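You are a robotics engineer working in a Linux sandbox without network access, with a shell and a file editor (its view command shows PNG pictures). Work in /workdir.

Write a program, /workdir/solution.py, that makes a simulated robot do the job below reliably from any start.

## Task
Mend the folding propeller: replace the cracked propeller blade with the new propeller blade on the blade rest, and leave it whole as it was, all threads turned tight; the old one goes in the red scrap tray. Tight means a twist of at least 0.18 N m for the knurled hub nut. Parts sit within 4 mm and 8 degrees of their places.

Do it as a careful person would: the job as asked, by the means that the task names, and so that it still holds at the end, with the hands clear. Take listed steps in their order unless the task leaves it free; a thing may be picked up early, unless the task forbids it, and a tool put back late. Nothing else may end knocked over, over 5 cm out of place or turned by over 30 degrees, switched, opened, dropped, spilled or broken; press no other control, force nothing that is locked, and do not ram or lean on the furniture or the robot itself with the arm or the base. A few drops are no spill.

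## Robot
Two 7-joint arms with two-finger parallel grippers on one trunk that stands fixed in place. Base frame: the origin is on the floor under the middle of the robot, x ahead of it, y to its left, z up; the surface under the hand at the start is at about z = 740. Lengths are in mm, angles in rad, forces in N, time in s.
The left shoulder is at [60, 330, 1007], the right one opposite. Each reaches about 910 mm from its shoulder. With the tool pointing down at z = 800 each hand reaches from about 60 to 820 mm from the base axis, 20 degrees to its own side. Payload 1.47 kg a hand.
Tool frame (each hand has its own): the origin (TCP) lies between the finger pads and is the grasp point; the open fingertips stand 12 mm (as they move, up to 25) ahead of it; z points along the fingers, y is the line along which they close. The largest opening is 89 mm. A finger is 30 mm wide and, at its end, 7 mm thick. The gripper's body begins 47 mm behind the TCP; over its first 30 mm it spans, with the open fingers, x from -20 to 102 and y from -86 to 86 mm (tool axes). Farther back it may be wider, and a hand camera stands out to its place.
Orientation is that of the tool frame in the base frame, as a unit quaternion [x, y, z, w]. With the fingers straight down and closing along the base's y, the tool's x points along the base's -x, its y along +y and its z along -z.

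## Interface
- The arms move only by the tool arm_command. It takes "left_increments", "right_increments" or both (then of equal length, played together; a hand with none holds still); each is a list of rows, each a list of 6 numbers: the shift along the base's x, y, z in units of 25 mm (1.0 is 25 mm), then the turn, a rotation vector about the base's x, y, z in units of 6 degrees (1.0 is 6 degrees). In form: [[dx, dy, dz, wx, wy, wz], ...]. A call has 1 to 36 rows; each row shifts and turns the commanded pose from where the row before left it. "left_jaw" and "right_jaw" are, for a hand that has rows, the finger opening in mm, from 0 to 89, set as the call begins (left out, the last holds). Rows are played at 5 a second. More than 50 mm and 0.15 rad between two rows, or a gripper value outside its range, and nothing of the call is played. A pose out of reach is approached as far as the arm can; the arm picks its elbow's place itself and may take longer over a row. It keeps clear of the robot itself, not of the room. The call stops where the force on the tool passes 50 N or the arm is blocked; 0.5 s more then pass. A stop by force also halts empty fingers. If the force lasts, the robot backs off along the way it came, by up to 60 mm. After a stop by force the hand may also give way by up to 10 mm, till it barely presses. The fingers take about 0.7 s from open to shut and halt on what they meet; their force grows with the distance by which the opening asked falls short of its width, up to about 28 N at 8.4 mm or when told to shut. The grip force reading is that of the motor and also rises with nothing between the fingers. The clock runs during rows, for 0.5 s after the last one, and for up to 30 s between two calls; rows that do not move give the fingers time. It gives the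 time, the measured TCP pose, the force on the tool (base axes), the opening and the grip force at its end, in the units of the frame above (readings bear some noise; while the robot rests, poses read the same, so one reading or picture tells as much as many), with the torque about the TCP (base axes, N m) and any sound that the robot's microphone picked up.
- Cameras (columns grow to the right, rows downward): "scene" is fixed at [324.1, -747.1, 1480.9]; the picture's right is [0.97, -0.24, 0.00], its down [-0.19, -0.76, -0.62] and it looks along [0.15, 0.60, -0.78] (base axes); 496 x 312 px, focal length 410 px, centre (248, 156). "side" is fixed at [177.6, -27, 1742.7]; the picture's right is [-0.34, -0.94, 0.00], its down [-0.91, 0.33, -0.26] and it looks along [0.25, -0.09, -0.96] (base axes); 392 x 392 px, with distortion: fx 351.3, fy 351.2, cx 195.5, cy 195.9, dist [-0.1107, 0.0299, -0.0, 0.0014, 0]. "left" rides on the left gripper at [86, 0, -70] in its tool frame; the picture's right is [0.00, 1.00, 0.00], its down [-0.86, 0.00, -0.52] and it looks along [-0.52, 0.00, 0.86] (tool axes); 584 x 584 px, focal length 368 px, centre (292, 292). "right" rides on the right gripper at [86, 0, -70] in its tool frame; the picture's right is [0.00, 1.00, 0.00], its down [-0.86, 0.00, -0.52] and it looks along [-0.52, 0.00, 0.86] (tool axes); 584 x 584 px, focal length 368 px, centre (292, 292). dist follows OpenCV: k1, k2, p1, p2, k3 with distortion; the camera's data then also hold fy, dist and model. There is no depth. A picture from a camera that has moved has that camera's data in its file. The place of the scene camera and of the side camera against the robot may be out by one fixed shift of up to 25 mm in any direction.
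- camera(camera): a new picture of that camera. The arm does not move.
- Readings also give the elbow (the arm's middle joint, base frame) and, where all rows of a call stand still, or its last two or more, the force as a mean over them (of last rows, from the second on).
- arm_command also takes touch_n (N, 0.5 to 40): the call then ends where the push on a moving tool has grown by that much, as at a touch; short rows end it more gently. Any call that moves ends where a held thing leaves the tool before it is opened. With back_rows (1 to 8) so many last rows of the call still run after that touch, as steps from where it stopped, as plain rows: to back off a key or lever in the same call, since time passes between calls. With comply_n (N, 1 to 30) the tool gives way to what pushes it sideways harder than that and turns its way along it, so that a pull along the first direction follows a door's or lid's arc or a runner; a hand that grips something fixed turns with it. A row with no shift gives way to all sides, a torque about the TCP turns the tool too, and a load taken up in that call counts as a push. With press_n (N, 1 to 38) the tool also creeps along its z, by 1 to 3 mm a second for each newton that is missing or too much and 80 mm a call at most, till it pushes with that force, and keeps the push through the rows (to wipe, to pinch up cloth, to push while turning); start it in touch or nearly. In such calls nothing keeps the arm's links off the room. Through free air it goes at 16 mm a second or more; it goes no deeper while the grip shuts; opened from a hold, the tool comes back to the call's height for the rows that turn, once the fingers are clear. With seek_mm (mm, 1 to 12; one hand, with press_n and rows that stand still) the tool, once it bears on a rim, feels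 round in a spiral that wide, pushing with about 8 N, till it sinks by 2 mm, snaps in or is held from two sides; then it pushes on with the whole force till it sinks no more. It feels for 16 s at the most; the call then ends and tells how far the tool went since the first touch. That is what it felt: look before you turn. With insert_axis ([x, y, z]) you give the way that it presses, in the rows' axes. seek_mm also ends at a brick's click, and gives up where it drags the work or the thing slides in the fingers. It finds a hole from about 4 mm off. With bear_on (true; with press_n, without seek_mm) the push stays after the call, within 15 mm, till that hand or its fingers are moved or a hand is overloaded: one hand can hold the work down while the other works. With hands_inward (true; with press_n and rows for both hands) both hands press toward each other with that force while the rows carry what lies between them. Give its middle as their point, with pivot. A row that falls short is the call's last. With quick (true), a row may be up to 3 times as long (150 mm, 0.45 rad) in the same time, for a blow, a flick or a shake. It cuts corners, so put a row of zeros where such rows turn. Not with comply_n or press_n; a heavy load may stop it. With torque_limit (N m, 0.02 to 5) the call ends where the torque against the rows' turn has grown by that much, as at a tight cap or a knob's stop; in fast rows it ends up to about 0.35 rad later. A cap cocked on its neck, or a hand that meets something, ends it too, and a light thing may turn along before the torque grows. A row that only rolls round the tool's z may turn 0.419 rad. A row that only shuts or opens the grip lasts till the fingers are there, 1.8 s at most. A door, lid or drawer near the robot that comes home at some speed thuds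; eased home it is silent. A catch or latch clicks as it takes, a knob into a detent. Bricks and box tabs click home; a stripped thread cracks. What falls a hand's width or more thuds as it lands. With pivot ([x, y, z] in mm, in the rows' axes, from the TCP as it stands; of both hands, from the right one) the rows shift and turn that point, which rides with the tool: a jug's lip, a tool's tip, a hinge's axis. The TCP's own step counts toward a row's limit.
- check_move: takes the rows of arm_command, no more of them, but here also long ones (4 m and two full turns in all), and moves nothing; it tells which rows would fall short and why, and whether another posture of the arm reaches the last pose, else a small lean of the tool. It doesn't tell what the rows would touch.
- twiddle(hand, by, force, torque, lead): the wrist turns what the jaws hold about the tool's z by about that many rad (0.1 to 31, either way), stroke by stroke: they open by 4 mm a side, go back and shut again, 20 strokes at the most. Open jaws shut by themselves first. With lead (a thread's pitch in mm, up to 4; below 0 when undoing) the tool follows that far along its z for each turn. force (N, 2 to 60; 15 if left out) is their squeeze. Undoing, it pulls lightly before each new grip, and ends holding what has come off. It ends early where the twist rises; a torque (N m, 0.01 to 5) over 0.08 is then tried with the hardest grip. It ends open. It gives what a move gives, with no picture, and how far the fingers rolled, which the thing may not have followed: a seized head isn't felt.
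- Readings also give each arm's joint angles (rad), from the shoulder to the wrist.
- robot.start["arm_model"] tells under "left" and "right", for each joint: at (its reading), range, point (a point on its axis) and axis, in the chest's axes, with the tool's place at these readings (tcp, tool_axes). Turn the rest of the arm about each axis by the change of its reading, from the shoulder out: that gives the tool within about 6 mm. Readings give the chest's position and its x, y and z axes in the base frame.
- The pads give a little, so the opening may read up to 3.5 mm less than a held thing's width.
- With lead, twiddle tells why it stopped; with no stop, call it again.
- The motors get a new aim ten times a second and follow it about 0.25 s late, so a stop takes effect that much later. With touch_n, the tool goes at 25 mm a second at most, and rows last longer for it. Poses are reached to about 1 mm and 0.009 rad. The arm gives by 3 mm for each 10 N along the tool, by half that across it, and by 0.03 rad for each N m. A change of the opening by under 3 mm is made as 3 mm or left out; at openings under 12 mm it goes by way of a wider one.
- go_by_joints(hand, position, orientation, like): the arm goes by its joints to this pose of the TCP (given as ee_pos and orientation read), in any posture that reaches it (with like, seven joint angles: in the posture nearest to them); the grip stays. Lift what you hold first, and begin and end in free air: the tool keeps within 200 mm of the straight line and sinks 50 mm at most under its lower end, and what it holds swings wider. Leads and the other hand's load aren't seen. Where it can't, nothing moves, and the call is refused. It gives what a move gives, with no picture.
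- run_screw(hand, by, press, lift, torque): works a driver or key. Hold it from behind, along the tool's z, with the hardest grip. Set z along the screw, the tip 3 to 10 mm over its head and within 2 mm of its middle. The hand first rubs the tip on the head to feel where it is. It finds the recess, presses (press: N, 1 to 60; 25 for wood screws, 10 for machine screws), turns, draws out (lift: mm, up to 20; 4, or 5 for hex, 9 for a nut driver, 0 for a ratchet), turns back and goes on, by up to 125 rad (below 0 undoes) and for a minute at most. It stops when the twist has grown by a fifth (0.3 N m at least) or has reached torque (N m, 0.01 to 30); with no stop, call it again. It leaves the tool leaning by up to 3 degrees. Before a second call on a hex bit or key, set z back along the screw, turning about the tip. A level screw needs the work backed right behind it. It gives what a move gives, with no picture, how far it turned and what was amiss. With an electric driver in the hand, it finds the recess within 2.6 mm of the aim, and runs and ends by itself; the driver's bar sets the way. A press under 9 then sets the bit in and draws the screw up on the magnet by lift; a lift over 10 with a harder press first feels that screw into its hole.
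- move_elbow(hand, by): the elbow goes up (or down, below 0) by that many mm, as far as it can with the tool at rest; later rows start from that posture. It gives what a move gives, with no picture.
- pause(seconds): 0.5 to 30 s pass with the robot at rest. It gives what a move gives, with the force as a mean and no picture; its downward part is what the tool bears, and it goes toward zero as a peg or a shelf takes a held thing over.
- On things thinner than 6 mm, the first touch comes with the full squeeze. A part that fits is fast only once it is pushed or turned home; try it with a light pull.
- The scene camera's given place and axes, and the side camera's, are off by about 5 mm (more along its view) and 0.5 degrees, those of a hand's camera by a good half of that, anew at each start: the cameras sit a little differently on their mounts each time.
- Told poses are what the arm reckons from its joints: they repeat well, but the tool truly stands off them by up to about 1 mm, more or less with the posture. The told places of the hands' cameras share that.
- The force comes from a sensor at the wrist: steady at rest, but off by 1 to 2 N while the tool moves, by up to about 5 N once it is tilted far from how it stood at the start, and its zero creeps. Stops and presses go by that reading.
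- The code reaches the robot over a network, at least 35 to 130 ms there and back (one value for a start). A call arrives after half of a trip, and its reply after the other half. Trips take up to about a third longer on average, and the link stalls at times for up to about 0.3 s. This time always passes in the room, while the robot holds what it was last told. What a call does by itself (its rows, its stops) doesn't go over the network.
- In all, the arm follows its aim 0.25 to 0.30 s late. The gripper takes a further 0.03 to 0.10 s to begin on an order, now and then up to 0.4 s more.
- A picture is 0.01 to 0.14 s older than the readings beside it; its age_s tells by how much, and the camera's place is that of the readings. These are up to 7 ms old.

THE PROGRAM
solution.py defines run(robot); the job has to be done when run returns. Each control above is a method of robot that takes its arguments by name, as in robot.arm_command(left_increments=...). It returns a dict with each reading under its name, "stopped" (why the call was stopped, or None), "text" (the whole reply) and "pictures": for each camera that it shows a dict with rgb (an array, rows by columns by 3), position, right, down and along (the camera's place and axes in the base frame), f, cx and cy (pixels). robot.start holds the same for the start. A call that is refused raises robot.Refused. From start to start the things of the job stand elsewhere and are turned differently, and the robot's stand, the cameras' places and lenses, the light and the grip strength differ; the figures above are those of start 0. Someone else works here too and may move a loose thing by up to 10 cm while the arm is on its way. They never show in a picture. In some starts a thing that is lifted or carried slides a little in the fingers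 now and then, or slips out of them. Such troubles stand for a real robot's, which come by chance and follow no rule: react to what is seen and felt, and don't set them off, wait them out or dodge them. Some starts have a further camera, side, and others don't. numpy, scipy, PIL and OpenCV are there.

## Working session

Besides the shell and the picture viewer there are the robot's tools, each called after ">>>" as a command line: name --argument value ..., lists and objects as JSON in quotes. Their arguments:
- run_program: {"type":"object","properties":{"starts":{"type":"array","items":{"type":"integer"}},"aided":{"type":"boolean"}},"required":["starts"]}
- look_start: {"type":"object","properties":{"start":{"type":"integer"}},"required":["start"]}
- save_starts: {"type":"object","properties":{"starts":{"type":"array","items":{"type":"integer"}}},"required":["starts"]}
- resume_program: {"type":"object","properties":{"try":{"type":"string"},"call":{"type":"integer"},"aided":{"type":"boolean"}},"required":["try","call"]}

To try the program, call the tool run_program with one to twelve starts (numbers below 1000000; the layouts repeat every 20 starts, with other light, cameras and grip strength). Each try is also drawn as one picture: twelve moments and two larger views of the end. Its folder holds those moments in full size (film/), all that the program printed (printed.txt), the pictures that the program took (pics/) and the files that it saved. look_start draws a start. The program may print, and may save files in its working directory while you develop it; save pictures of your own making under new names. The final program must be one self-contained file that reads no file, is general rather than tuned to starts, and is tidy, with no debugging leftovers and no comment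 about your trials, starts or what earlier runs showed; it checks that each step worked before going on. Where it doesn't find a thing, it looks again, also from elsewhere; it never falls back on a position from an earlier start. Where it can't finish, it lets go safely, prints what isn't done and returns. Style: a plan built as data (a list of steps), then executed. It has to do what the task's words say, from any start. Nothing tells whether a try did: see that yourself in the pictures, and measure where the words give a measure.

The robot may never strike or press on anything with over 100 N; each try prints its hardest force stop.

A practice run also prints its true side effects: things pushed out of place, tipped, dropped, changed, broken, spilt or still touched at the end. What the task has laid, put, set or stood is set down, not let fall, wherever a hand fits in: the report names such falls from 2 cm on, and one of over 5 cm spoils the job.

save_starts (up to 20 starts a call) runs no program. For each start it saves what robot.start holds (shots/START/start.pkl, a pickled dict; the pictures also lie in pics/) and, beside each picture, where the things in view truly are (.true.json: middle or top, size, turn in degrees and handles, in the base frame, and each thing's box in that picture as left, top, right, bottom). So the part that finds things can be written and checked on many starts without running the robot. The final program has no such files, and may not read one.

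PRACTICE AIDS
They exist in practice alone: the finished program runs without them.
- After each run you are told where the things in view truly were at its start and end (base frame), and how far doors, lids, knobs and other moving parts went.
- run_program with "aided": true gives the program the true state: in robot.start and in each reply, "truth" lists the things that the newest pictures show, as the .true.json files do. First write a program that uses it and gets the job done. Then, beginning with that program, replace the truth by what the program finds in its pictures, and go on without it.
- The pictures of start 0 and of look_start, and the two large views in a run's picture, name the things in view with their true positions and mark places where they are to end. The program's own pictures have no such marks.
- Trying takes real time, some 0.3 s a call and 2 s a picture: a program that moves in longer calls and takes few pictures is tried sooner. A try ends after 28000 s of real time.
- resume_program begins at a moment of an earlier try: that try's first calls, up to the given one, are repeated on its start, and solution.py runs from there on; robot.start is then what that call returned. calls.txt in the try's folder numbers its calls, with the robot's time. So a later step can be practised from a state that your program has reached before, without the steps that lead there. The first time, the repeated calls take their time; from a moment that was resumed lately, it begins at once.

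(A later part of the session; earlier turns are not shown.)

```bash
cd /workdir && grep -v 'FIT BLADE best\|FIT BLADE <gen' runs/020_start68/log.txt | awk '/== look the table/,/== pull off/' | cut -c1-240; grep -v 'FIT BLADE best\|FIT BLADE <gen' runs/020_start68/log.txt | awk '/== put the new blade/,0' | cut -c1-240 | head -60
```

```text
== look the table over
    FIT TRAY spot pic3 s=0.74 col=1.00 X=[297.8  34.5 740.    0.    0.   95.8] d=[-1.4  2.2  0.   0.   0.   0.8]
    FIT TRAY spot pic3 s=0.34 col=0.89 X=[292.7  83.  740.    0.    0.   95.9] d=[-1.1 -0.8  0.   0.   0.   0.9]
    FIT TRAY spot pic3 s=0.40 col=1.00 X=[301.9  -6.2 740.    0.    0.   95.9] d=[5.9 1.4 0.  0.  0.  0.9]
    FIT TRAY spot pic3 s=0.25 col=0.60 X=[287.5 132.3 740.    0.    0.   96. ] d=[0.3 0.3 0.  0.  0.  1. ]
 27 move<rise<travel<look_from                   t=55 [ 427.8 -354.8  914.9   -0.1    0.2  -43.7] F=[-0.3, 0.1, 0.2] w=88.8 j7=-136  
 28 move<travel<look_from<locate                 t=59 [ 293.2   74.5 1039.8   -0.    -0.2  -84.4] F=[0.1, 0.1, 0.4] w=88.8 j7=-37  
 29 look<look_from<locate<survey                 t=59 [ 293.2   74.5 1039.8   -0.    -0.2  -84.4] F=[0.1, 0.1, 0.4] w=88.8 j7=-37  
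    PIC 11
    FIT TRAY spot pic11 s=0.94 col=1.00 X=[297.4  36.  740.    0.    0.   96. ] d=[0.4 1.  0.  0.  0.  1. ]
    FIT TRAY spot pic11 s=0.42 col=0.91 X=[301.6  -4.2 740.    0.    0.   96. ] d=[8.1 0.1 0.  0.  0.  1. ]
    FIT TRAY spot pic11 s=0.40 col=0.89 X=[292.5  82.4 740.    0.    0.   96. ] d=[-1.1  1.9  0.   0.   0.   1. ]
    FIT TRAY spot pic11 s=0.37 col=0.65 X=[306.7 -53.8 740.    0.    0.   95.9] d=[ 6.5 -0.9  0.   0.   0.   0.9]
 30 move<travel<look_from<look_closely           t=70 [ 313.2 -533.7  914.     0.2   -0.2   82.1] F=[0.0, -0.1, 0.4] w=38.8 j7=57  
 31 feel<travel<look_from<look_closely           t=75 [ 313.4 -532.4  819.2    0.2   -0.2   82.3] F=[-0.2, 0.2, 0.5] w=38.8 j7=58  
 32 look<look_from<look_closely<find             t=75 [ 313.4 -532.4  819.2    0.2   -0.2   82.3] F=[-0.2, 0.2, 0.5] w=38.8 j7=58  
    PIC 12
    FIT BLADE look_closely pic12 s=0.64 col=0.07 X=[ 302.3 -537.4  749.9   92.   -20.5   84. ] d=[-1.5  7.9 -5.2 -5.8  1.7 -0.3]
== done True cpu 6.7
== pull off the spinner cap
== put the new blade on its pin
109 move<rise<travel<look_from                   t=391 [290.3 112.1 915.1   0.    0.  -83.9] F=[0.1, 0.1, 0.5] w=38.8 j7=-28  
110 move<travel<look_from<look_closely           t=397 [ 307.7 -537.8  914.3    0.2    0.3   84.2] F=[0.0, 0.2, 0.8] w=38.8 j7=56  
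111 feel<travel<look_from<look_closely           t=401 [ 308.2 -537.8  824.9    0.2    0.2   84.2] F=[0.4, -0.2, 0.6] w=38.8 j7=56  
112 look<look_from<look_closely<find             t=401 [ 308.2 -537.8  824.9    0.2    0.2   84.2] F=[0.4, -0.2, 0.6] w=38.8 j7=56  
    PIC 26
    FIT BLADE look_closely pic26 s=0.63 col=0.06 X=[ 299.9 -541.   748.1   92.   -22.8   83.4] d=[-4.2 -0.4 -2.  -0.2 -0.5  2.4]
113 move<travel<reach_for<take                   t=403 [ 306.3 -541.6  825.3    0.     0.    83.4] F=[0.1, 0.4, 0.6] w=38.8 j7=56  
114 feel<travel<reach_for<take                   t=404 [ 306.2 -541.6  822.9    0.     0.    83.5] F=[0.2, 0.3, 0.7] w=38.8 j7=56  
115 feel<reach_for<take<bring                    t=407 [ 307.  -541.8  776.6    0.2    0.    83.5] F=[0.0, 0.4, 3.3] w=39.2 j7=56 stopped in row 13 (right hand): the force on the tool changed by as much as was asked; the commanded pose now 
116 move<reach_for<take<bring                    t=408 [ 307.  -541.7  777.6    0.     0.    83.5] F=[0.2, 0.1, 0.3] w=38.8 j7=56  
117 set_opening<take<bring                       t=409 [ 307.3 -542.   778.4    0.     0.    83.4] F=[0.8, -0.6, 3.0] w=0.0 j7=56  
118 set_opening<let_go<take<bring                t=411 [ 306.4 -541.2  778.3    0.     0.    83.4] F=[0.6, -0.1, 3.3] w=38.8 j7=56  
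PRINT While trying to put the new blade on its pin: the fingers did not close on the new blade.
119 move<rise<travel<look_from                   t=414 [ 306.7 -541.4  914.7   -0.2   -0.    83.4] F=[0.1, 0.1, 0.3] w=38.8 j7=56  
120 move<travel<look_from<look_closely           t=419 [ 307.  -541.3  914.4    0.1   -0.2  -96.6] F=[0.2, 0.4, 0.5] w=38.8 j7=-108  
121 feel<travel<look_from<look_closely           t=424 [ 306.8 -541.8  823.3    0.    -0.2  -96.6] F=[0.1, 0.1, 0.9] w=38.8 j7=-111  
122 look<look_from<look_closely<find             t=424 [ 306.8 -541.8  823.3    0.    -0.2  -96.6] F=[0.1, 0.1, 0.9] w=38.8 j7=-111  
    PIC 27
    FIT BLADE look_closely pic27 s=0.76 col=0.50 X=[ 305.8 -543.9  745.    95.   -20.9   88.7] d=[-3.2 -1.8  6.3  4.9  4.8 -2.2]
123 move<travel<reach_for<take                   t=425 [ 312.  -544.1  823.2    0.    -0.2  -91.3] F=[0.1, -0.2, 0.8] w=38.8 j7=-117  
124 feel<travel<reach_for<take                   t=426 [ 312.2 -544.3  819.8    0.    -0.2  -91.3] F=[0.2, 0.2, 0.9] w=38.8 j7=-117  
125 feel<reach_for<take<bring                    t=429 [ 313.2 -545.   777.6    0.    -0.2  -91.3] F=[0.6, -0.2, 3.5] w=38.8 j7=-125 stopped in row 12 (right hand): the force on the tool changed by as much as was asked; the commanded pose n
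PRINT While trying to put the new blade on its pin: the fingers met something over the new blade.
126 move<rise<travel<look_from                   t=432 [ 312.  -544.2  913.8   -0.1    0.1  -91.3] F=[0.3, 0.2, 0.7] w=38.8 j7=-114  
127 move<travel<look_from<look_closely           t=437 [ 311.9 -544.2  913.9   -0.2   -0.    88.7] F=[0.4, 0.1, 0.4] w=38.8 j7=52  
128 feel<travel<look_from<look_closely           t=442 [ 311.7 -544.2  818.5   -0.2   -0.    88.8] F=[0.2, 0.0, 0.9] w=38.8 j7=52  
129 look<look_from<look_closely<find             t=442 [ 311.7 -544.2  818.5   -0.2   -0.    88.8] F=[0.2, 0.0, 0.9] w=38.8 j7=52  
    PIC 28
    FIT BLADE look_closely pic28 s=0.65 col=0.00 X=[ 306.9 -542.4  743.5   89.5  -19.2   90.9] d=[ 0.8 -1.8  1.2 -4.8  2.  -1.8]
130 move<travel<reach_for<take                   t=443 [ 313.4 -542.8  818.7   -0.2    0.    90.6] F=[0.3, -0.1, 0.8] w=38.8 j7=50  
131 feel<reach_for<take<bring                    t=446 [ 314.5 -543.2  777.7   -0.2    0.    90.8] F=[-0.4, 0.6, 3.7] w=39.2 j7=49 stopped in row 11 (right hand): the force on the tool changed by as much as was asked; the commanded pose now
PRINT While trying to put the new blade on its pin: the fingers met something over the new blade.
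132 move<rise<travel<look_from                   t=448 [ 313.  -542.9  913.9   -0.2    0.    90.6] F=[0.7, 0.0, 0.6] w=38.8 j7=51  
133 move<travel<look_from<look_closely           t=454 [ 313.3 -542.1  914.4    0.2   -0.   -88.7] F=[0.3, 0.1, 0.6] w=38.8 j7=-115  
134 feel<travel<look_from<look_closely           t=458 [ 313.4 -542.4  818.8    0.     0.   -88.9] F=[0.3, 0.2, 0.8] w=38.8 j7=-119  
135 look<look_from<look_closely<find             t=458 [ 313.4 -542.4  818.8    0.     0.   -88.9] F=[0.3, 0.2, 0.8] w=38.8 j7=-119  
    PIC 29
    FIT BLADE look_closely pic29 s=0.79 col=0.78 X=[ 306.6 -541.1  736.2   92.5  -11.2   90.2] d=[-1.1 -7.3 -0.4  2.9 -0.8 -8. ]
136 move<travel<reach_for<take                   t=460 [ 312.6 -541.5  819.1    0.2   -0.   -89.7] F=[0.2, -0.1, 0.9] w=38.8 j7=-118  
137 feel<reach_for<take<bring                    t=462 [ 313.6 -541.5  777.8   -0.2    0.   -89.7] F=[0.0, 0.1, 3.5] w=39.2 j7=-125 stopped in row 11 (right hand): the force on the tool changed by as much as was asked; the commanded pose no
PRINT While trying to put the new blade on its pin: the fingers met something over the new blade.
138 move<rise<travel<look_from                   t=465 [ 312.4 -540.9  914.     0.2   -0.   -89.7] F=[0.2, 0.0, 0.5] w=38.8 j7=-114  
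139 move<travel<look_from<look_closely           t=471 [ 313.2 -541.   914.3   -0.2    0.1   90.3] F=[0.3, 0.4, 0.6] w=38.8 j7=52  
140 feel<travel<look_from<look_closely           t=475 [ 313.5 -541.   819.2   -0.2    0.1   90.4] F=[0.1, 0.2, 0.9] w=38.8 j7=51  
141 look<look_from<look_closely<find             t=475 [ 313.5 -541.   819.2   -0.2    0.1   90.4] F=[0.1, 0.2, 0.9] w=38.8 j7=51  
    PIC 30
    FIT BLADE look_closely pic30 s=0.65 col=0.16 X=[ 307.1 -542.   729.8   89.2   -0.2   91.9] d=[ -2.2  -6.1   0.8  -3.2   1.5 -11. ]
142 move<travel<reach_for<take                   t=477 [ 312.9 -542.2  819.4   -0.2    0.1   91.9] F=[0.0, 0.2, 0.8] w=38.8 j7=49  
143 feel<reach_for<take<bring                    t=479 [ 314.1 -542.8  777.9   -0.2    0.    91.9] F=[-0.1, 0.9, 3.9] w=39.2 j7=48 stopped in row 11 (right hand): the force on the tool changed by as much as was asked; the commanded pose now
PRINT While trying to put the new blade on its pin: the fingers met something over the new blade.
== done False cpu 1.5
== take the hand clear
144 move<rise<withdraw                           t=482 [ 313.1 -541.8  914.2   -0.2    0.1   91.9] F=[0.3, 0.7, 0.5] w=38.8 j7=50  
145 move<withdraw                                t=484 [ 313.3 -541.7  999.5    0.4    0.1   91.9] F=[0.2, 0.4, 0.6] w=88.3 j7=51  
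== done True cpu 0.0
PRINT Not done: put the new blade on its pin; set the new blade straight; set the other blade straight; put the blade clamp back; put the hub nut back and tighten it; snap the spinner cap back on.
```

```bash
cd /workdir && cat dev/u0.py dev/u2.py; awk '/== look the table/,/== pull off/' runs/020_start68/log.txt | grep 'FIT BLADE' | sort -t= -k2 -r | cut -c1-170 | head -20; python dev/u0.py runs/020_start68 1 2 12 29
```

```text
import sys,pickle,glob,os,time; sys.path.insert(0,'dev')
exec(open('/workdir/dev/vis.py').read()+open('/workdir/dev/ctl.py').read())
np.set_printoptions(precision=2,suppress=True,linewidth=200)
def load(d,n,mount=None):
    f=f'{d}/v_{n:03d}.pkl'; p=pickle.load(open(f,'rb')); H=np.eye(4); H[:3,:3]=Rotation.from_quat(p['right_quat']).as_matrix()@TOOL_TO_HAND; H[:3,3]=p['right_pos']
    v=View(p,H,p['right_width'],p['mount'] if mount is None else mount,p['tint']); v.truth=p.get('truth'); v.name=f; v.mount=p['mount']; return v
def e6(X): return np.r_[X[:3,3],Rotation.from_matrix(X[:3,:3]).as_euler('ZYX',degrees=True)[::-1]]
def X6(x,y,z,r,p,yw): return pose(x,y,z,yw)@moved(np.eye(4),[0,0,0,0,p,0])@moved(np.eye(4),[0,0,0,r,0,0])
def draw(v,shape,X,S=450,txt=''):
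    m=match_edges(shape,X,v,2)
    if m is None: return cv2.resize(v.rgb[...,::-1].astype(np.uint8),(S,S))
    uv=v.project(apply(X,m[0][:,:3])); c=(uv.min(0)+uv.max(0))/2; r=(uv.max(0)-uv.min(0)).max()/2+12
    k=S/(2*r); M=np.array([[k,0,-k*(c[0]-r)],[0,k,-k*(c[1]-r)]])
    im=cv2.warpAffine(v.rgb[...,::-1].astype(np.uint8),M,(S,S),flags=cv2.INTER_CUBIC)
    for p,d,w in zip(uv,m[3],m[4]): cv2.circle(im,tuple(int(round(a)) for a in (M[:,:2]@p+M[:,2])),1,(0,255,0) if w>.3 and abs(d)<1 else (255,0,255),-1)
    cv2.putText(im,v.name[9:-4]+' '+txt,(2,14),0,0.45,(0,255,255),1); return im
def sheet(T,n,out='/tmp/m.png'):
    T=list(T)
    while len(T)%n: T.append(T[0]*0)
    cv2.imwrite(out,np.vstack([np.hstack(T[i:i+n]) for i in range(0,len(T),n)]))
def show(items,n=4,S=440):
    T=[]
    for d,k in items:
        v=load(d,k); im=cv2.resize(v.rgb[...,::-1].astype(np.uint8),(S,S),interpolation=cv2.INTER_AREA); cv2.putText(im,v.name[9:-4],(2,14),0,0.5,(0,255,255),1); T.append(im)
    sheet(T,n)
if __name__=='__main__':
    d=glob.glob(f'runs/*{sys.argv[1]}')[-1] if not os.path.isdir(sys.argv[1]) else sys.argv[1]
    ks=[int(a) for a in sys.argv[2:]]; show([(d,k) for k in ks],min(4,len(ks)),584 if len(ks)<4 else 440)
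import sys; sys.path.insert(0,'dev'); exec(open('dev/u1.py').read().split("def tumbles")[0])
class R:
    start={'right_ee_pos':[400,0,1000],'right_orientation':[0,1,0,0]}
def work(c):
    d,name,a,b,t,S=c; shape,mid=SH[name]; V=[load(d,a),load(d,b)]; t0=time.process_time()
    job=Job(R); job.stand=S; job.other.place=S@job.other.seat; part=[p for p in job.parts if p.name==name][0]
    F=job.sightings(part,V)
    if not F: return f"{d[-3:]} {name:14s} none tilt {t['tilt']}"
    X=F[0]; e=apply(X,mid)-t['centre']
    return f"{d[-3:]} {name:14s} s={np.mean([support(shape,X,v) for v in V]):.2f} err={e.round(0)} tilt {tilt_of(X):.0f}/{t['tilt']} true={(apply(inverse(S),t['centre'])).round(0)} cpu {time.process_time()-t0:.0f}"
if __name__=='__main__':
    from multiprocessing import Pool
    cv2.setNumThreads(1)
    C=sorted([c for c in cases() if len(sys.argv)<2 or sys.argv[1] in c[1]],key=lambda c:c[1])
    with Pool(os.cpu_count()) as p:
        for r in p.imap(work,C): print(r)
    FIT BLADE <genexpr> pic1 s=0.83 col=0.22 X=[ 306.8 -533.6  742.3   98.5  -20.6   82.2] d=[ 0.8 -8.5 21.3 -6.2  0.3  8.1]
    FIT BLADE <genexpr> pic1 s=0.80 col=0.00 X=[346.4 111.1 753.7  67.   22.2 -90.5] d=[ -2.5  -6.7  12.4 -10.3   0.6  -8.7]
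    FIT BLADE <genexpr> pic1 s=0.75 col=0.03 X=[ 295.8 -511.5  734.5  116.4  -19.6   79.8] d=[ 2.5 -0.9 10.2 14.6 -2.5 -3.3]
    FIT BLADE <genexpr> pic1 s=0.73 col=0.85 X=[ 292.  -528.9  771.9   99.6  -16.2   80.7] d=[-1.6  5.7  0.2 -5.  -1.7  5.4]
    FIT BLADE <genexpr> pic1 s=0.70 col=0.91 X=[ 288.  -535.2  755.3  104.3  -12.5   83.6] d=[-2.5  5.3  4.3 13.3 -6.8 13.5]
    FIT BLADE <genexpr> pic1 s=0.67 col=0.80 X=[ 285.6 -513.4  736.2  101.3  -23.5   81.1] d=[  3.9 -16.1   1.7   9.1  -6.1  16.9]
    FIT BLADE <genexpr> pic1 s=0.66 col=0.92 X=[ 290.8 -526.2  766.7  103.8  -11.3   83.6] d=[-2.5  3.9  2.4 13.1 -8.2 16.8]
    FIT BLADE look_closely pic12 s=0.64 col=0.07 X=[ 302.3 -537.4  749.9   92.   -20.5   84. ] d=[-1.5  7.9 -5.2 -5.8  1.7 -0.3]
    FIT BLADE <genexpr> pic1 s=0.60 col=1.00 X=[360.  108.  756.9  78.   13.7 -88.4] d=[ -9.8  -5.8  -0.2 -11.4  -2.6 -10. ]
    FIT BLADE <genexpr> pic1 s=0.57 col=1.00 X=[365.  103.6 780.8  77.6  23.4 -90.5] d=[ -7.3  -5.9  -0.5 -11.   -2.9 -11.9]
    FIT BLADE <genexpr> pic1 s=0.57 col=0.78 X=[ 309.3 -471.8  803.6  -10.4    0.8   96.2] d=[ -0.6   0.    3.4 -10.5  -3.6   2.3]
    FIT BLADE <genexpr> pic1 s=0.56 col=0.94 X=[ 300.8 -237.9  796.   -42.8    7.4  -48.7] d=[-0.7  5.5 -2.   2.7  6.5 -1.4]
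    FIT BLADE <genexpr> pic1 s=0.55 col=0.71 X=[ 303.2 -500.8  785.9   -5.2    4.7   98.5] d=[  4.5   0.8   2.   -5.2 -11.3  -0.4]
    FIT BLADE <genexpr> pic1 s=0.53 col=0.91 X=[ 298.  -527.9  766.9  -42.1    4.3   92.5] d=[-4.7 -5.2  6.3  3.   0.7 -1. ]
    FIT BLADE <genexpr> pic1 s=0.53 col=0.82 X=[ 303.9 -473.3  812.5  101.5   -7.8   83.6] d=[-2.4  6.2  0.5 11.1 -8.8 12.9]
    FIT BLADE <genexpr> pic1 s=0.52 col=1.00 X=[ 283.7 -283.8  742.   -51.    -2.8  -40.7] d=[-1.9  4.9  1.4 -6.9 10.6 -1. ]
    FIT BLADE <genexpr> pic1 s=0.52 col=0.85 X=[ 296.7 -522.7  764.2   -0.2    2.1   98.7] d=[ 0.8 -2.6  7.6 -0.4 -2.3  4.9]
    FIT BLADE <genexpr> pic1 s=0.52 col=0.77 X=[ 300.4 -506.1  782.1   37.6    3.2   93.7] d=[  0.9  -3.3  -3.4  -6.6 -12.7   5. ]
    FIT BLADE <genexpr> pic1 s=0.51 col=0.97 X=[ 292.  -538.1  752.9  -28.2    2.7   90.6] d=[-5.6 -3.6  6.5 16.9  3.   0.5]
    FIT BLADE <genexpr> pic1 s=0.51 col=0.96 X=[ 289.5 -277.   748.   128.2   -2.8  -40.3] d=[ 0.3 -1.  -3.  37.2 -9.9 -3.4]
```

View /tmp/m.png

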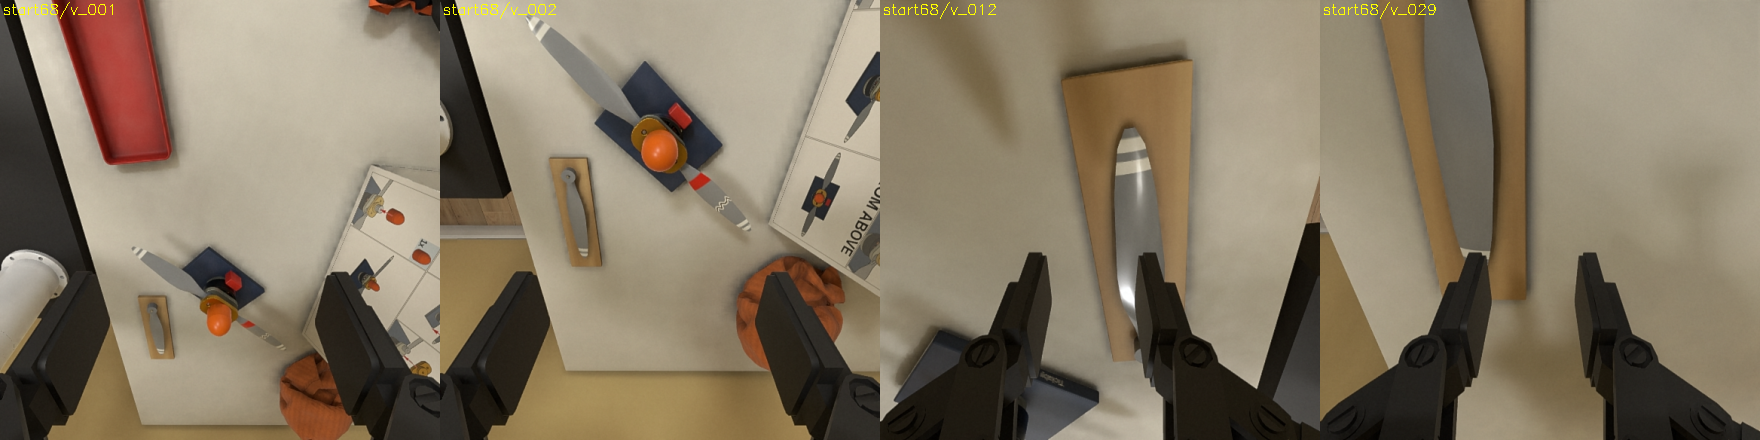

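```bash
cd /workdir && sed -n 1,40p dev/u1.py; nproc; time python dev/u2.py blade
```

```text
import sys,ast; sys.path.insert(0,'dev'); exec(open('dev/u0.py').read().split("if __name__")[0])
SH={'spinner cap':(CAP,[0,0,23.5]),'hub nut':(NUT,[0,0,7.5]),'blade clamp':(CLAMP,[0,0,7]),'cracked blade':(BLADE,[79.5,0,6]),'new blade':(BLADE,[79.5,0,6])}
def cases():
    for d in sorted(glob.glob('runs/019_*')):
        L=open(d+'/log.txt').read().split('\n')
        st=[l for l in L if 'mount' in l][0]; S=[float(x) for x in st.split('stand [')[1].strip(' ]').split()]; S=pose(S[0],S[1],740,S[5])
        for l in L:
            if l.startswith('DROP'):
                head,T=l.split(' [',1); T=ast.literal_eval('['+T); name=' '.join(head.split()[1:3]); a,b=map(int,head.split()[-2:])
                T=[t for t in T if t['centre'][2]>700 and not (name=='new blade' and apply(inverse(S),t['centre'])[0]<-50 and t['centre'][2]>795)]
                if T and np.linalg.norm(np.array(T[0]['centre'][:2])-S[:2,3])<250: yield d,name,a,b,T[0],S
def tumbles(shape, X, view):
    """Poses that look much like the level pose X in this view, but lie higher up, aslant or on edge."""
    eye = view.camera[:3, 3]
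    def slid(point, by):
        return point + (eye - point) * by / (eye[2] - point[2])
    if shape is not BLADE:
        return [pose(*slid(X[:3, 3], by), yaw_of(X)) for by in (0, 12, 25, 40, 58, 78, 95)]
    poses = []
    root, tip = apply(X, [[0, 0, 6], [170, 0, 6]])
    for root_by, tip_by in ((0, 0), (12, 0), (0, 25), (35, 0), (65, 0)):
        a, b = slid(root, root_by), slid(tip, tip_by)
        dx, dy, dz = b - a
        Y = moved(pose(*(a + b) / 2, np.degrees(np.arctan2(dy, dx))), [0, 0, 0, 0, np.degrees(np.arctan2(-dz, np.hypot(dx, dy))), 0])
        poses += [moved(Y, [0, 0, 0, roll, 0, 0]) @ pose(-85, 0, -6) for roll in (0, -45, 45, 90)]
    return poses
def spot(shape, views, S, seat):
    spread = {id(BLADE):[5,5,6,15,5,4], id(CLAMP):[4,4,6,12,12,6]}.get(id(shape),[4,4,6,6,6,0])
    G=[Y for v in views for X in candidates(shape, v, TABLE+4) for Y in tumbles(shape, X, v)]
    F=sorted([fit(shape, views, X, spread, 0) for X in G], key=lambda f:-f[1])
    F=sorted([fit(shape, views, X, spread, 2) for X,_ in F[:4]], key=lambda f:-f[1])
    return F
def work(c):
    d,name,a,b,t,S=c; shape,mid=SH[name]; V=[load(d,a),load(d,b)]; t0=time.process_time()
    F=spot(shape,V,S,None)
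    if shape is BLADE:
        F=[(X,s) for X,s in F if (V[0].share('red',apply(X,BAND))>0.15)==(name[0]=='c')] or F
    X,s=F[0]; e=apply(X,mid)-t['centre']
    return f"{d[-3:]} {name:14s} s={s:.2f} err={e.round(0)} tilt {tilt_of(X):.0f}/{t['tilt']} true={(apply(inverse(S),t['centre'])).round(0)} cpu {time.process_time()-t0:.0f}"
if __name__=='__main__':
2
100 blade clamp    s=0.89 err=[-0.  0. -0.] tilt 18/18 true=[48. 77. 14.] cpu 3
101 blade clamp    none tilt 44
104 blade clamp    s=0.85 err=[ 0.  0. -0.] tilt 13/13 true=[  0. -84.  15.] cpu 4
105 blade clamp    s=0.73 err=[-1. -0.  0.] tilt 0/0 true=[-0.  0. 77.] cpu 5
106 blade clamp    s=0.81 err=[1. 0. 1.] tilt 0/0 true=[ 1. -1. 77.] cpu 5
107 blade clamp    s=0.79 err=[-0. -0.  0.] tilt 1/0 true=[ 0.  1. 77.] cpu 5
108 blade clamp    s=0.68 err=[1. 2. 5.] tilt 12/168 true=[46. 74. 11.] cpu 5
109 blade clamp    s=0.84 err=[-1. -1.  1.] tilt 0/0 true=[-1.  1. 77.] cpu 5
100 cracked blade  s=0.90 err=[-1.  1. -1.] tilt 39/40 true=[101.  -1.  43.] cpu 8
101 cracked blade  s=0.91 err=[-2. -1. -3.] tilt 16/164 true=[ 76. -31.  20.] cpu 8
102 cracked blade  s=0.86 err=[-1. -0. -0.] tilt 19/20 true=[102.   9.  13.] cpu 7
105 cracked blade  s=0.89 err=[-1.  0.  0.] tilt 16/163 true=[111.  19.  12.] cpu 8
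106 cracked blade  s=0.80 err=[1. 1. 1.] tilt 5/6 true=[  77. -100.    4.] cpu 9
107 cracked blade  s=0.67 err=[-0.  0.  0.] tilt 90/90 true=[103.   1.  37.] cpu 9
109 cracked blade  s=0.88 err=[-0. -1. -0.] tilt 16/17 true=[78.  9. 16.] cpu 7
100 new blade      s=0.85 err=[-1.  0. -1.] tilt 22/21 true=[101. -49.  13.] cpu 6
101 new blade      s=0.69 err=[-1. -0. -3.] tilt 90/90 true=[102.  -3.  38.] cpu 8
102 new blade      s=0.82 err=[-1. -0.  0.] tilt 5/6 true=[99. 82.  4.] cpu 9
104 new blade      s=0.80 err=[ 0. -0. -1.] tilt 10/9 true=[101. -26.  16.] cpu 9
105 new blade      s=0.91 err=[-1.  0. -1.] tilt 4/175 true=[112.  73.   4.] cpu 7
106 new blade      s=0.80 err=[1. 1. 0.] tilt 90/90 true=[105.  -8.  37.] cpu 9
107 new blade      s=0.77 err=[-1. -1. -0.] tilt 16/16 true=[105.  25.  13.] cpu 9
108 new blade      s=0.87 err=[-0.  1. -0.] tilt 5/175 true=[114.  66.   4.] cpu 7
109 new blade      s=0.79 err=[ 0. -1.  0.] tilt 12/11 true=[124. -13.  13.] cpu 8
real	1m25.822s
user	2m45.534s
sys	0m0.732s
```

```bash
cd /workdir && for s in 69 71 73 75; do echo "#### $s"; grep -v 'FIT [A-Z]* <gen' runs/020_start$s/log.txt | grep -B3 -A42 'PRINT While' | cut -c1-200 | grep -v 'look<look' | head -44; done
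```

```text
#### 69
    GRIP new blade [  0.8   3.2 -27.  -18.5   2.3 179.1]
123 move<travel<lay<set_aside                    t=416 [ 430.3 -215.3  915.2    0.    -0.3  -64.4] F=[-0.5, 0.3, 0.0] w=24.4 j7=-98  
124 move<travel<lay<set_aside                    t=419 [ 430.5 -324.6  914.6   -0.3   -0.  -146.6] F=[-0.4, 0.2, 0.0] w=0.0 j7=-32 stopped in row 11 (right hand): the held thing left the tool; the com
PRINT While trying to put the new blade on its pin: the new blade slipped out of the fingers.
125 move<travel<look_from<search                 t=421 [ 430.3 -324.8 1040.1    0.2   -0.2  -90. ] F=[-0.4, 0.2, 0.1] w=88.8 j7=-86  
    PIC 28
127 move<travel<look_from<search                 t=427 [ 430.5 -324.4 1039.9    0.1   -0.2   90. ] F=[-0.4, 0.2, 0.0] w=88.8 j7=85  
    PIC 29
129 move<travel<look_from<look_closely           t=440 [ 478.4 -352.9  914.3    0.2    0.3   25.3] F=[-0.2, 0.0, 0.2] w=39.2 j7=149  
130 feel<travel<look_from<look_closely           t=445 [ 477.9 -352.6  819.4    0.2    0.3   25.3] F=[-0.3, 0.2, 0.4] w=39.2 j7=154  
    PIC 30
    FIT BLADE look_closely pic30 s=0.89 col=0.97 X=[ 477.1 -353.5  741.9   -5.3    2.2   25.4] d=[-1.2 -0.2  2.6 -0.5  0.6  0.1]
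132 move<rise<travel<reach_for                   t=446 [ 477.8 -352.5  823.1    0.2    0.2   25.3] F=[-0.2, 0.2, 0.1] w=39.2 j7=154  
133 move<travel<reach_for<take                   t=447 [ 477.  -353.1  823.1    0.     0.    25.3] F=[-0.1, 0.1, 0.2] w=39.2 j7=154  
134 feel<reach_for<take<bring                    t=450 [ 477.  -353.2  767.7    0.     0.    25.3] F=[-0.3, 0.1, 0.2] w=39.2 j7=158  
135 set_opening<take<bring                       t=452 [ 476.9 -353.3  767.7    0.     0.    25.3] F=[-0.4, 0.1, 0.3] w=22.8 j7=158  
136 feel<take<bring                              t=454 [ 477.2 -353.   792.2    0.     0.    25.3] F=[-0.3, 0.2, -0.3] w=22.8 j7=156  
137 move<rise<take<bring                         t=457 [ 477.5 -353.2  914.9    0.     0.    25.3] F=[-0.3, 0.1, -0.2] w=22.8 j7=149  
138 look<take<bring                              t=457 [ 477.5 -353.2  914.9    0.     0.    25.3] F=[-0.3, 0.1, -0.2] w=22.8 j7=149  
    PIC 31
    FIT BLADE measure_grip pic31 s=0.92 col=0.60 X=[ 477.9 -353.3  888.    -4.9    2.1   25.3] d=[ 0.5 -0.3 -1.1 -4.9 -0.1 -0.2]
    GRIP new blade [  0.4  -0.3 -26.9  -4.9   2.1  -0. ]
139 move<travel<look_from<put_on                 t=458 [ 430.2 -353.1  914.4    0.     0.1   25.3] F=[-0.1, 0.0, -0.2] w=22.8 j7=145  
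140 move<travel<look_from<put_on                 t=465 [ 429.6 -244.   914.7   -0.2   -0.3  -91.3] F=[-0.3, 0.0, -0.1] w=22.4 j7=-76  
141 move<travel<look_from<put_on                 t=466 [ 482.3 -245.   914.1    5.1   -2.   -91.2] F=[-0.2, 0.4, -0.2] w=22.4 j7=-74  
142 feel<travel<look_from<put_on                 t=468 [ 482.4 -244.8  892.4    5.    -2.   -91.3] F=[-0.1, 0.2, 0.0] w=22.4 j7=-73  
    PIC 32
    FIT BLADE measure_grip pic32 s=0.87 col=0.93 X=[ 485.5 -244.3  865.4    0.2    0.3  -91. ] d=[-1.9  1.  -0.3  0.2  0.1  0.1]
    GRIP new blade [ -1.5   0.7 -27.2  -4.8   2.3   0.1]
    FIT BASE check_stand pic32 s=0.96 col=0.57 X=[ 485.  -219.5  740.     0.     0.   -91. ] d=[-0.   0.2  0.   0.   0.   0. ]
144 move<travel<put_on<bring                     t=469 [ 481.4 -246.8  892.6    4.6   -2.3  -91.3] F=[-0.1, 0.4, 0.0] w=22.4 j7=-73  
145 feel<put_on<bring                            t=472 [ 481.1 -246.8  848.8    4.6   -2.3  -91.2] F=[0.0, 0.2, -0.1] w=22.4 j7=-72  
146 feel<put_on<bring                            t=476 [ 481.5 -247.2  824.8    4.6   -2.3  -91.2] F=[0.1, 0.1, 0.7] w=22.4 j7=-72 stopped in row 18 (right hand): the force on the tool changed by as m
147 set_opening<let_go<put_on<bring              t=478 [ 481.5 -247.2  824.8    4.6   -2.3  -91.2] F=[-0.1, 0.3, 0.1] w=39.2 j7=-72  
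148 move<rise<travel<look_from                   t=479 [ 481.4 -246.3  879.5    4.6   -2.2  -91.2] F=[0.0, 0.1, 0.0] w=39.2 j7=-73  
149 move<travel<look_from<look_closely           t=480 [ 484.4 -246.4  879.3   -0.2   -0.1  -91.1] F=[-0.4, 0.1, 0.1] w=39.2 j7=-78  
    PIC 33
    FIT BASE check_stand pic33 s=0.87 col=0.53 X=[ 484.9 -219.6  740.     0.     0.   -91.1] d=[0.1 0.  0.  0.  0.  0. ]
    FIT BLADE look_closely pic33 s=0.75 col=0.99 X=[ 484.4 -246.4  798.2    0.3    3.6  -90.7] d=[-0.1  0.   0.2  0.3  3.6  0.4]
== done True cpu 12.3
== set the new blade straight
#### 71
153 feel<reach_for<take<bring                    t=481 [ 496.3 -286.7  764.1    0.2   -0.2   22.3] F=[0.0, -0.2, 0.0] w=60.0 j7=166  
154 set_opening<take<bring                       t=482 [ 496.7 -286.7  764.5    0.2    0.2   22.1] F=[1.0, -0.1, 2.5] w=43.9 j7=166  
155 feel<take<bring                              t=485 [ 496.6 -286.2  800.7    0.1    0.1   22.1] F=[0.2, -0.1, -0.3] w=0.0 j7=165 stopped in row 13 (right hand): the held thing left the tool; the co
PRINT While trying to put the blade clamp back: the blade clamp slipped out of the fingers.
156 move<rise<travel<look_from                   t=488 [ 496.6 -285.9  915.4    0.2    0.1   22.1] F=[0.2, -0.2, -0.3] w=0.0 j7=163  
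157 move<travel<look_from<search                 t=490 [ 496.1 -286.6 1040.    -0.2   -0.2   90.3] F=[0.3, -0.1, 0.0] w=88.8 j7=95  
    PIC 33
159 move<travel<look_from<search                 t=496 [ 496.2 -286.6 1039.9   -0.2    0.1  -90. ] F=[-0.1, -0.3, -0.2] w=88.8 j7=-84  
    PIC 34
161 move<travel<look_from<look_closely           t=504 [ 496.5 -283.2  915.5   -0.1   -0.1 -164.9] F=[-0.1, -0.3, -0.1] w=59.6 j7=-9  
162 feel<travel<look_from<look_closely           t=509 [ 496.9 -283.4  819.1   -0.1   -0.2 -164.8] F=[0.1, -0.4, -0.1] w=59.6 j7=-9  
    PIC 35
    FIT CLAMP look_closely pic35 s=0.88 col=0.99 X=[ 496.  -284.2  740.1   -0.1   -0.1   14.9] d=[-0.4 -0.2  0.8  1.1  0.2 -0.3]
164 move<travel<reach_for<take                   t=510 [ 495.8 -284.   819.5   -0.1   -0.1 -164.8] F=[0.1, -0.1, -0.3] w=59.6 j7=-10  
165 feel<reach_for<take<bring                    t=513 [ 496.3 -284.3  763.9   -0.1   -0.2 -164.8] F=[0.1, -0.4, -0.2] w=59.6 j7=-10  
166 set_opening<take<bring                       t=515 [ 496.3 -284.3  764.    -0.1   -0.1 -165.2] F=[0.2, -0.4, -0.2] w=43.9 j7=-9  
167 feel<take<bring                              t=519 [ 496.5 -283.7  807.7   -0.1   -0.1 -165.2] F=[0.1, -0.3, -0.9] w=43.9 j7=-9  
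168 move<rise<take<bring                         t=521 [ 496.2 -284.   914.    -0.1   -0.1 -165.2] F=[-0.1, -0.2, -1.0] w=43.9 j7=-9  
169 look<take<bring                              t=521 [ 496.2 -284.   914.    -0.1   -0.1 -165.2] F=[-0.1, -0.2, -1.0] w=43.9 j7=-9  
    PIC 36
    FIT CLAMP measure_grip pic36 s=0.82 col=0.97 X=[ 496.2 -283.8  890.4   -0.1    0.    14.9] d=[ 0.3  0.2  0.2 -0.2  0.2  0.3]
    GRIP blade clamp [  -0.1   -0.2  -23.6   -0.2   -0.1 -180. ]
170 move<travel<look_from<put_on                 t=523 [ 430.1 -283.5  913.3    0.     0.  -165.1] F=[0.3, -0.4, -1.0] w=43.9 j7=-8  
171 move<travel<look_from<put_on                 t=525 [429.9 -56.3 913.6   0.4   0.  142.6] F=[0.1, -0.2, -0.9] w=43.9 j7=75  
172 move<travel<look_from<put_on                 t=526 [448.6 -56.6 914.5  -0.1   0.2 141.9] F=[0.0, -0.1, -0.7] w=43.9 j7=75  
173 feel<travel<look_from<put_on                 t=528 [448.8 -56.4 892.7  -0.1   0.2 141.9] F=[0.1, -0.3, -0.8] w=43.9 j7=76  
    PIC 37
    FIT CLAMP measure_grip pic37 s=0.82 col=0.97 X=[448.1 -57.1 869.    0.3  -0.2 -38. ] d=[-0.4 -1.2 -0.1  0.4  0.1 -0. ]
    GRIP blade clamp [   0.2    1.   -23.7    0.3   -0.  -180. ]
    FIT BASE check_stand pic37 s=0.69 col=0.41 X=[447.8 -55.8 740.    0.    0.  -37.8] d=[-0.5 -0.2  0.   0.   0.  -0. ]
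175 move<travel<put_on<bring                     t=530 [449.  -55.2 892.4   0.4   0.  141.8] F=[0.1, -0.2, -0.7] w=43.9 j7=76  
176 feel<put_on<bring                            t=531 [449.1 -55.1 877.4   0.4   0.  141.8] F=[0.3, -0.1, -0.8] w=43.9 j7=76  
177 feel<put_on<bring                            t=536 [449.3 -55.2 854.9   0.4   0.  141.8] F=[0.0, -0.2, -0.6] w=43.9 j7=77 stopped in row 18 (right hand): the force on the tool changed by as much a
178 move<rise<travel<look_from                   t=537 [448.9 -55.2 893.5   0.4   0.  141.8] F=[0.1, -0.3, -1.1] w=43.9 j7=76  
179 move<travel<look_from<put_on                 t=538 [448.8 -55.2 893.2   0.4   0.  141.8] F=[0.1, -0.3, -0.9] w=43.9 j7=76  
    PIC 38
    FIT CLAMP measure_grip pic38 s=0.83 col=0.97 X=[448.6 -55.9 869.5  -0.   -0.  -38. ] d=[ 0.5  0.6  0.1  0.1 -0.   0.2]
    GRIP blade clamp [  -0.3    0.5  -23.7    0.4   -0.  -179.8]
    FIT BASE check_stand pic38 s=0.72 col=0.42 X=[447.9 -55.8 740.    0.    0.  -37.8] d=[-0.4 -0.1  0.   0.   0.   0. ]
181 move<travel<put_on<bring                     t=539 [448.8 -55.2 893.3   0.4   0.  141.8] F=[0.0, -0.3, -1.0] w=43.9 j7=76  
182 feel<put_on<bring                            t=541 [448.7 -55.3 878.    0.4   0.  141.8] F=[0.0, -0.1, -0.7] w=43.9 j7=76  
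#### 73
161 feel<reach_for<take<bring                    t=518 [ 411.1 -479.2  767.5   -0.2    0.3 -120.7] F=[0.1, -0.8, 0.0] w=38.9 j7=-29  
162 set_opening<take<bring                       t=519 [ 411.1 -479.2  767.5   -0.2    0.3 -120.7] F=[0.0, -0.6, 0.2] w=22.1 j7=-29  
163 feel<take<bring                              t=522 [ 411.  -479.3  792.3   -0.2    0.3 -120.7] F=[0.1, -0.6, -0.3] w=0.0 j7=-29 stopped in row 10 (right hand): the held thing left the tool; the co
PRINT While trying to put the new blade on its pin: the new blade slipped out of the fingers.
164 move<rise<travel<look_from                   t=524 [ 411.2 -479.3  914.7   -0.2    0.3 -120.7] F=[-0.1, -0.6, -0.2] w=0.0 j7=-28  
165 move<travel<look_from<search                 t=526 [ 411.1 -479.5 1040.2    0.     0.   -90. ] F=[0.0, -0.5, -0.3] w=88.5 j7=-57  
    PIC 38
167 move<travel<look_from<search                 t=531 [ 411.2 -479.5 1039.8    0.2    0.1   89.9] F=[0.0, -0.5, -0.2] w=88.5 j7=103  
    PIC 39
169 move<travel<look_from<look_closely           t=543 [ 400.4 -472.4  914.9   -0.1    0.2   70.5] F=[0.1, -0.8, 0.0] w=38.4 j7=124  
170 feel<travel<look_from<look_closely           t=547 [ 401.  -472.7  821.5   -0.1    0.2   70.6] F=[0.1, -0.7, -0.1] w=38.4 j7=128  
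    PIC 40
    FIT BLADE look_closely pic40 s=0.91 col=0.89 X=[ 400.4 -472.2  741.3   -6.5    2.6 -109.4] d=[-0.3  0.   1.  -0.9  0.6  0. ]
172 move<travel<reach_for<take                   t=548 [ 401.  -472.7  821.6   -0.1    0.2   70.6] F=[0.1, -0.7, -0.1] w=38.4 j7=128  
173 feel<reach_for<take<bring                    t=551 [ 400.5 -473.   767.9   -0.1    0.2   70.6] F=[0.2, -0.5, -0.2] w=38.4 j7=132  
174 set_opening<take<bring                       t=553 [ 400.8 -472.8  767.9    0.    -0.2   70.6] F=[0.4, -0.6, -0.4] w=22.1 j7=132  
175 feel<take<bring                              t=555 [ 400.7 -473.   791.8    0.    -0.2   70.6] F=[0.2, -0.7, -0.5] w=22.1 j7=130  
176 move<rise<take<bring                         t=558 [ 400.7 -473.2  915.8    0.    -0.2   70.6] F=[0.0, -0.7, -0.5] w=22.1 j7=123  
177 look<take<bring                              t=558 [ 400.7 -473.2  915.8    0.    -0.2   70.6] F=[0.0, -0.7, -0.5] w=22.1 j7=123  
    PIC 41
    FIT BLADE measure_grip pic41 s=0.84 col=0.39 X=[ 399.9 -471.9  888.4   -1.1    3.7 -107.5] d=[-0.1 -1.2 -0.9 -1.1  0.8  1.9]
    GRIP new blade [   0.9    1.2  -27.4   -1.     3.6 -178.2]
178 move<travel<look_from<put_on                 t=562 [424.9 -46.  915.5  -1.3   3.3  86.3] F=[0.2, -0.5, -0.4] w=22.1 j7=129  
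179 feel<travel<look_from<put_on                 t=563 [424.5 -47.  893.3  -1.2   3.4  86.3] F=[0.2, -0.5, -0.2] w=22.1 j7=125  
    PIC 42
    FIT BLADE measure_grip pic42 s=0.90 col=0.59 X=[424.  -46.5 865.8   0.5   2.8 -88.4] d=[-1.1  0.1 -0.1  0.3  2.6  3.4]
    GRIP new blade [   2.1    1.1  -27.4   -0.4    6.3 -174.8]
    FIT BASE check_stand pic42 s=0.64 col=0.32 X=[423.9 -20.9 740.    0.    0.  -91.8] d=[ 0.1 -0.1  0.   0.   0.  -0. ]
181 move<travel<put_on<bring                     t=565 [423.7 -46.5 893.1  -1.    6.1  82.9] F=[0.2, -0.6, -0.4] w=22.1 j7=128  
182 feel<put_on<bring                            t=567 [424.1 -47.4 849.6  -1.    6.1  82.9] F=[0.3, -0.6, -0.2] w=22.1 j7=123  
183 feel<put_on<bring                            t=571 [424.2 -46.7 825.5  -1.    6.1  82.9] F=[0.4, -0.5, 0.1] w=22.1 j7=122 stopped in row 19 (right hand): the force on the tool changed by as much a
184 set_opening<let_go<put_on<bring              t=573 [424.2 -46.7 825.5  -1.    6.1  82.9] F=[0.6, -0.6, -0.1] w=38.9 j7=122  
185 move<rise<travel<look_from                   t=575 [424.3 -47.  914.7  -1.    6.1  82.9] F=[0.4, -0.8, -0.2] w=38.9 j7=130  
186 move<travel<look_from<look_closely           t=580 [423.9 -46.8 914.8   0.3   0.2 -91.9] F=[0.4, -0.6, -0.2] w=38.9 j7=-53  
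187 feel<travel<look_from<look_closely           t=583 [423.7 -46.9 879.4   0.2   0.1 -91.9] F=[0.4, -0.5, -0.1] w=38.9 j7=-59  
    PIC 43
    FIT BASE check_stand pic43 s=0.85 col=0.55 X=[423.9 -21.2 740.    0.    0.  -91.8] d=[ 0.3 -0.1  0.   0.   0.   0. ]
    FIT BLADE look_closely pic43 s=0.73 col=1.00 X=[423.2 -47.8 798.8   0.7   3.5 -90.4] d=[-0.1  0.1  0.8  0.6  3.5  1.3]
== done True cpu 30.9
== set the new blade straight
189 move<travel<look_from<look_closely           t=584 [423.9 -47.8 879.7  -0.2   0.2 -90.2] F=[0.3, -0.4, -0.2] w=38.9 j7=-61  
#### 75
166 set_opening<take<bring<tighten               t=505 [364.1 -47.8 766.1  -0.   -0.2   6.7] F=[0.0, 0.4, -0.6] w=24.5 j7=-136  
167 feel<take<bring<tighten                      t=508 [363.9 -47.9 796.2  -0.   -0.2   6.7] F=[0.0, 0.2, -1.0] w=24.5 j7=-139  
168 move<rise<take<bring                         t=510 [364.  -47.4 915.6  -0.   -0.3   6.7] F=[-0.7, 0.6, -1.1] w=0.0 j7=-146 stopped in row 9 (right hand): the held thing left the tool; the commande
PRINT While trying to put the hub nut back and tighten it: the hub nut slipped out of the fingers.
169 move<travel<look_from<search                 t=514 [ 363.7  -47.1 1039.9    0.3   -0.   -89.8] F=[-0.6, 0.9, -0.7] w=88.8 j7=-53  
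    PIC 37
171 move<travel<look_from<search                 t=519 [ 364.   -47.  1040.1   -0.     0.3   89.9] F=[-0.2, 0.4, -0.5] w=88.8 j7=118  
    PIC 38
173 move<travel<look_from<look_closely           t=524 [ 373.9 -116.4  915.     0.     0.3   59.7] F=[-0.5, 0.6, 0.1] w=42.5 j7=136  
174 feel<travel<look_from<look_closely           t=528 [ 373.2 -115.2  822.1    0.     0.3   59.9] F=[-0.5, 0.6, -0.6] w=42.5 j7=147  
    PIC 39
    FIT NUT look_closely pic39 s=0.83 col=0.97 X=[ 374.  -115.2  738.5    0.9   -0.3   -0. ] d=[ 0.4  0.6 -2.2 -0.3  0.8  0. ]
176 move<travel<reach_for<take                   t=530 [ 374.1 -114.3  822.6   -0.1    0.1   59.9] F=[-0.4, 0.2, -0.5] w=42.5 j7=147  
177 feel<travel<reach_for<take                   t=531 [ 374.  -114.2  820.2    0.     0.3   59.9] F=[0.0, 0.4, -1.1] w=42.5 j7=148  
178 feel<reach_for<take<bring                    t=534 [ 373.8 -115.   765.     0.     0.3   59.9] F=[-0.2, 0.4, -0.9] w=42.5 j7=172  
179 set_opening<take<bring<tighten               t=536 [ 373.9 -115.   765.5    0.1    0.1   59.9] F=[-0.9, 0.7, 1.4] w=24.0 j7=172  
180 feel<take<bring<tighten                      t=539 [ 373.5 -114.8  794.2   -0.1    0.2   59.9] F=[-0.2, 0.6, -0.9] w=24.0 j7=160  
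181 move<rise<take<bring                         t=541 [ 374.1 -115.3  913.7   -0.1    0.2   59.9] F=[-0.4, 0.6, -1.2] w=24.0 j7=140  
182 look<take<bring<tighten                      t=541 [ 374.1 -115.3  913.7   -0.1    0.2   59.9] F=[-0.4, 0.6, -1.2] w=24.0 j7=140  
    PIC 40
    FIT NUT measure_grip pic40 s=0.96 col=0.86 X=[ 372.6 -117.1  887.8   -0.3    0.2   59.9] d=[-2.3  0.4  0.5 -0.2 -0.1  0. ]
    GRIP hub nut [ -2.2   0.4 -25.9  -0.2  -0.1   0. ]
183 move<travel<look_from<put_on                 t=542 [ 430.3 -114.6  914.1    0.    -0.2   59.9] F=[0.0, 0.4, -0.3] w=24.0 j7=145  
184 move<travel<look_from<put_on                 t=549 [ 430.1 -109.5  914.     0.1   -0.1  -83.7] F=[-0.9, 0.7, -0.7] w=24.0 j7=-68  
185 move<travel<look_from<put_on                 t=550 [ 506.6 -109.6  913.7    0.2   -0.3  -83.7] F=[-0.1, 0.5, -0.5] w=24.0 j7=-64  
186 feel<travel<look_from<put_on                 t=552 [ 505.5 -109.1  892.6    0.2   -0.3  -83.7] F=[-0.7, 0.0, -0.8] w=24.0 j7=-63  
    PIC 41
    FIT NUT measure_grip pic41 s=0.95 col=1.00 X=[ 504.8 -106.2  867.4    0.1    0.6  -83.7] d=[-0.8 -0.9  0.8  0.1  1.  -0. ]
    GRIP hub nut [ -3.   -0.4 -25.1  -0.1   0.9  -0. ]
    FIT BASE check_stand pic41 s=0.76 col=0.52 X=[ 505.9 -107.2  740.     0.     0.   -83.6] d=[ 0.3 -0.3  0.   0.   0.  -0.1]
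188 move<travel<put_on<bring                     t=554 [ 506.5 -109.9  892.6    0.    -0.9  -83.7] F=[-0.5, 0.4, -1.1] w=24.0 j7=-62  
189 feel<put_on<bring<tighten                    t=555 [ 506.6 -109.8  878.6    0.    -0.9  -83.7] F=[-0.1, 0.5, -1.1] w=24.0 j7=-61  
190 feel<put_on<bring<tighten                    t=559 [ 506.7 -109.7  855.2    0.    -0.9  -83.7] F=[-0.5, 0.0, -0.5] w=24.0 j7=-60 stopped in row 18 (right hand): the force on the tool changed by as
191 set_opening<let_go<put_on<bring              t=560 [ 506.7 -109.7  855.2    0.    -0.9  -83.7] F=[-0.5, 0.2, -0.1] w=42.5 j7=-60  
192 move<rise<travel<look_from                   t=562 [ 506.7 -109.6  906.7    0.    -0.9  -83.7] F=[0.0, 0.5, -0.5] w=42.5 j7=-63  
193 move<travel<look_from<look_closely           t=563 [ 506.2 -107.2  906.3    0.2   -0.2  -83.7] F=[-0.3, 0.7, -0.3] w=42.5 j7=-63  
    PIC 42
    FIT BASE check_stand pic42 s=0.80 col=0.53 X=[ 505.7 -107.1  740.     0.     0.   -83.7] d=[ 0.2 -0.5  0.   0.   0.  -0.1]
    FIT NUT look_closely pic42 s=0.90 col=1.00 X=[ 505.7 -106.9  830.3    0.4    0.5  -83.5] d=[-0.  -0.4  6.3  0.4  0.5 -0. ]
195 move<rise<travel<reach_for                   t=564 [ 505.9 -107.   912.5    0.2   -0.2  -83.7] F=[-0.4, 0.6, -0.9] w=42.5 j7=-64  
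196 move<travel<reach_for<tighten                t=566 [ 505.8 -107.   912.4    0.2   -0.2  -83.7] F=[-0.5, 0.6, -1.0] w=42.5 j7=-64  
```

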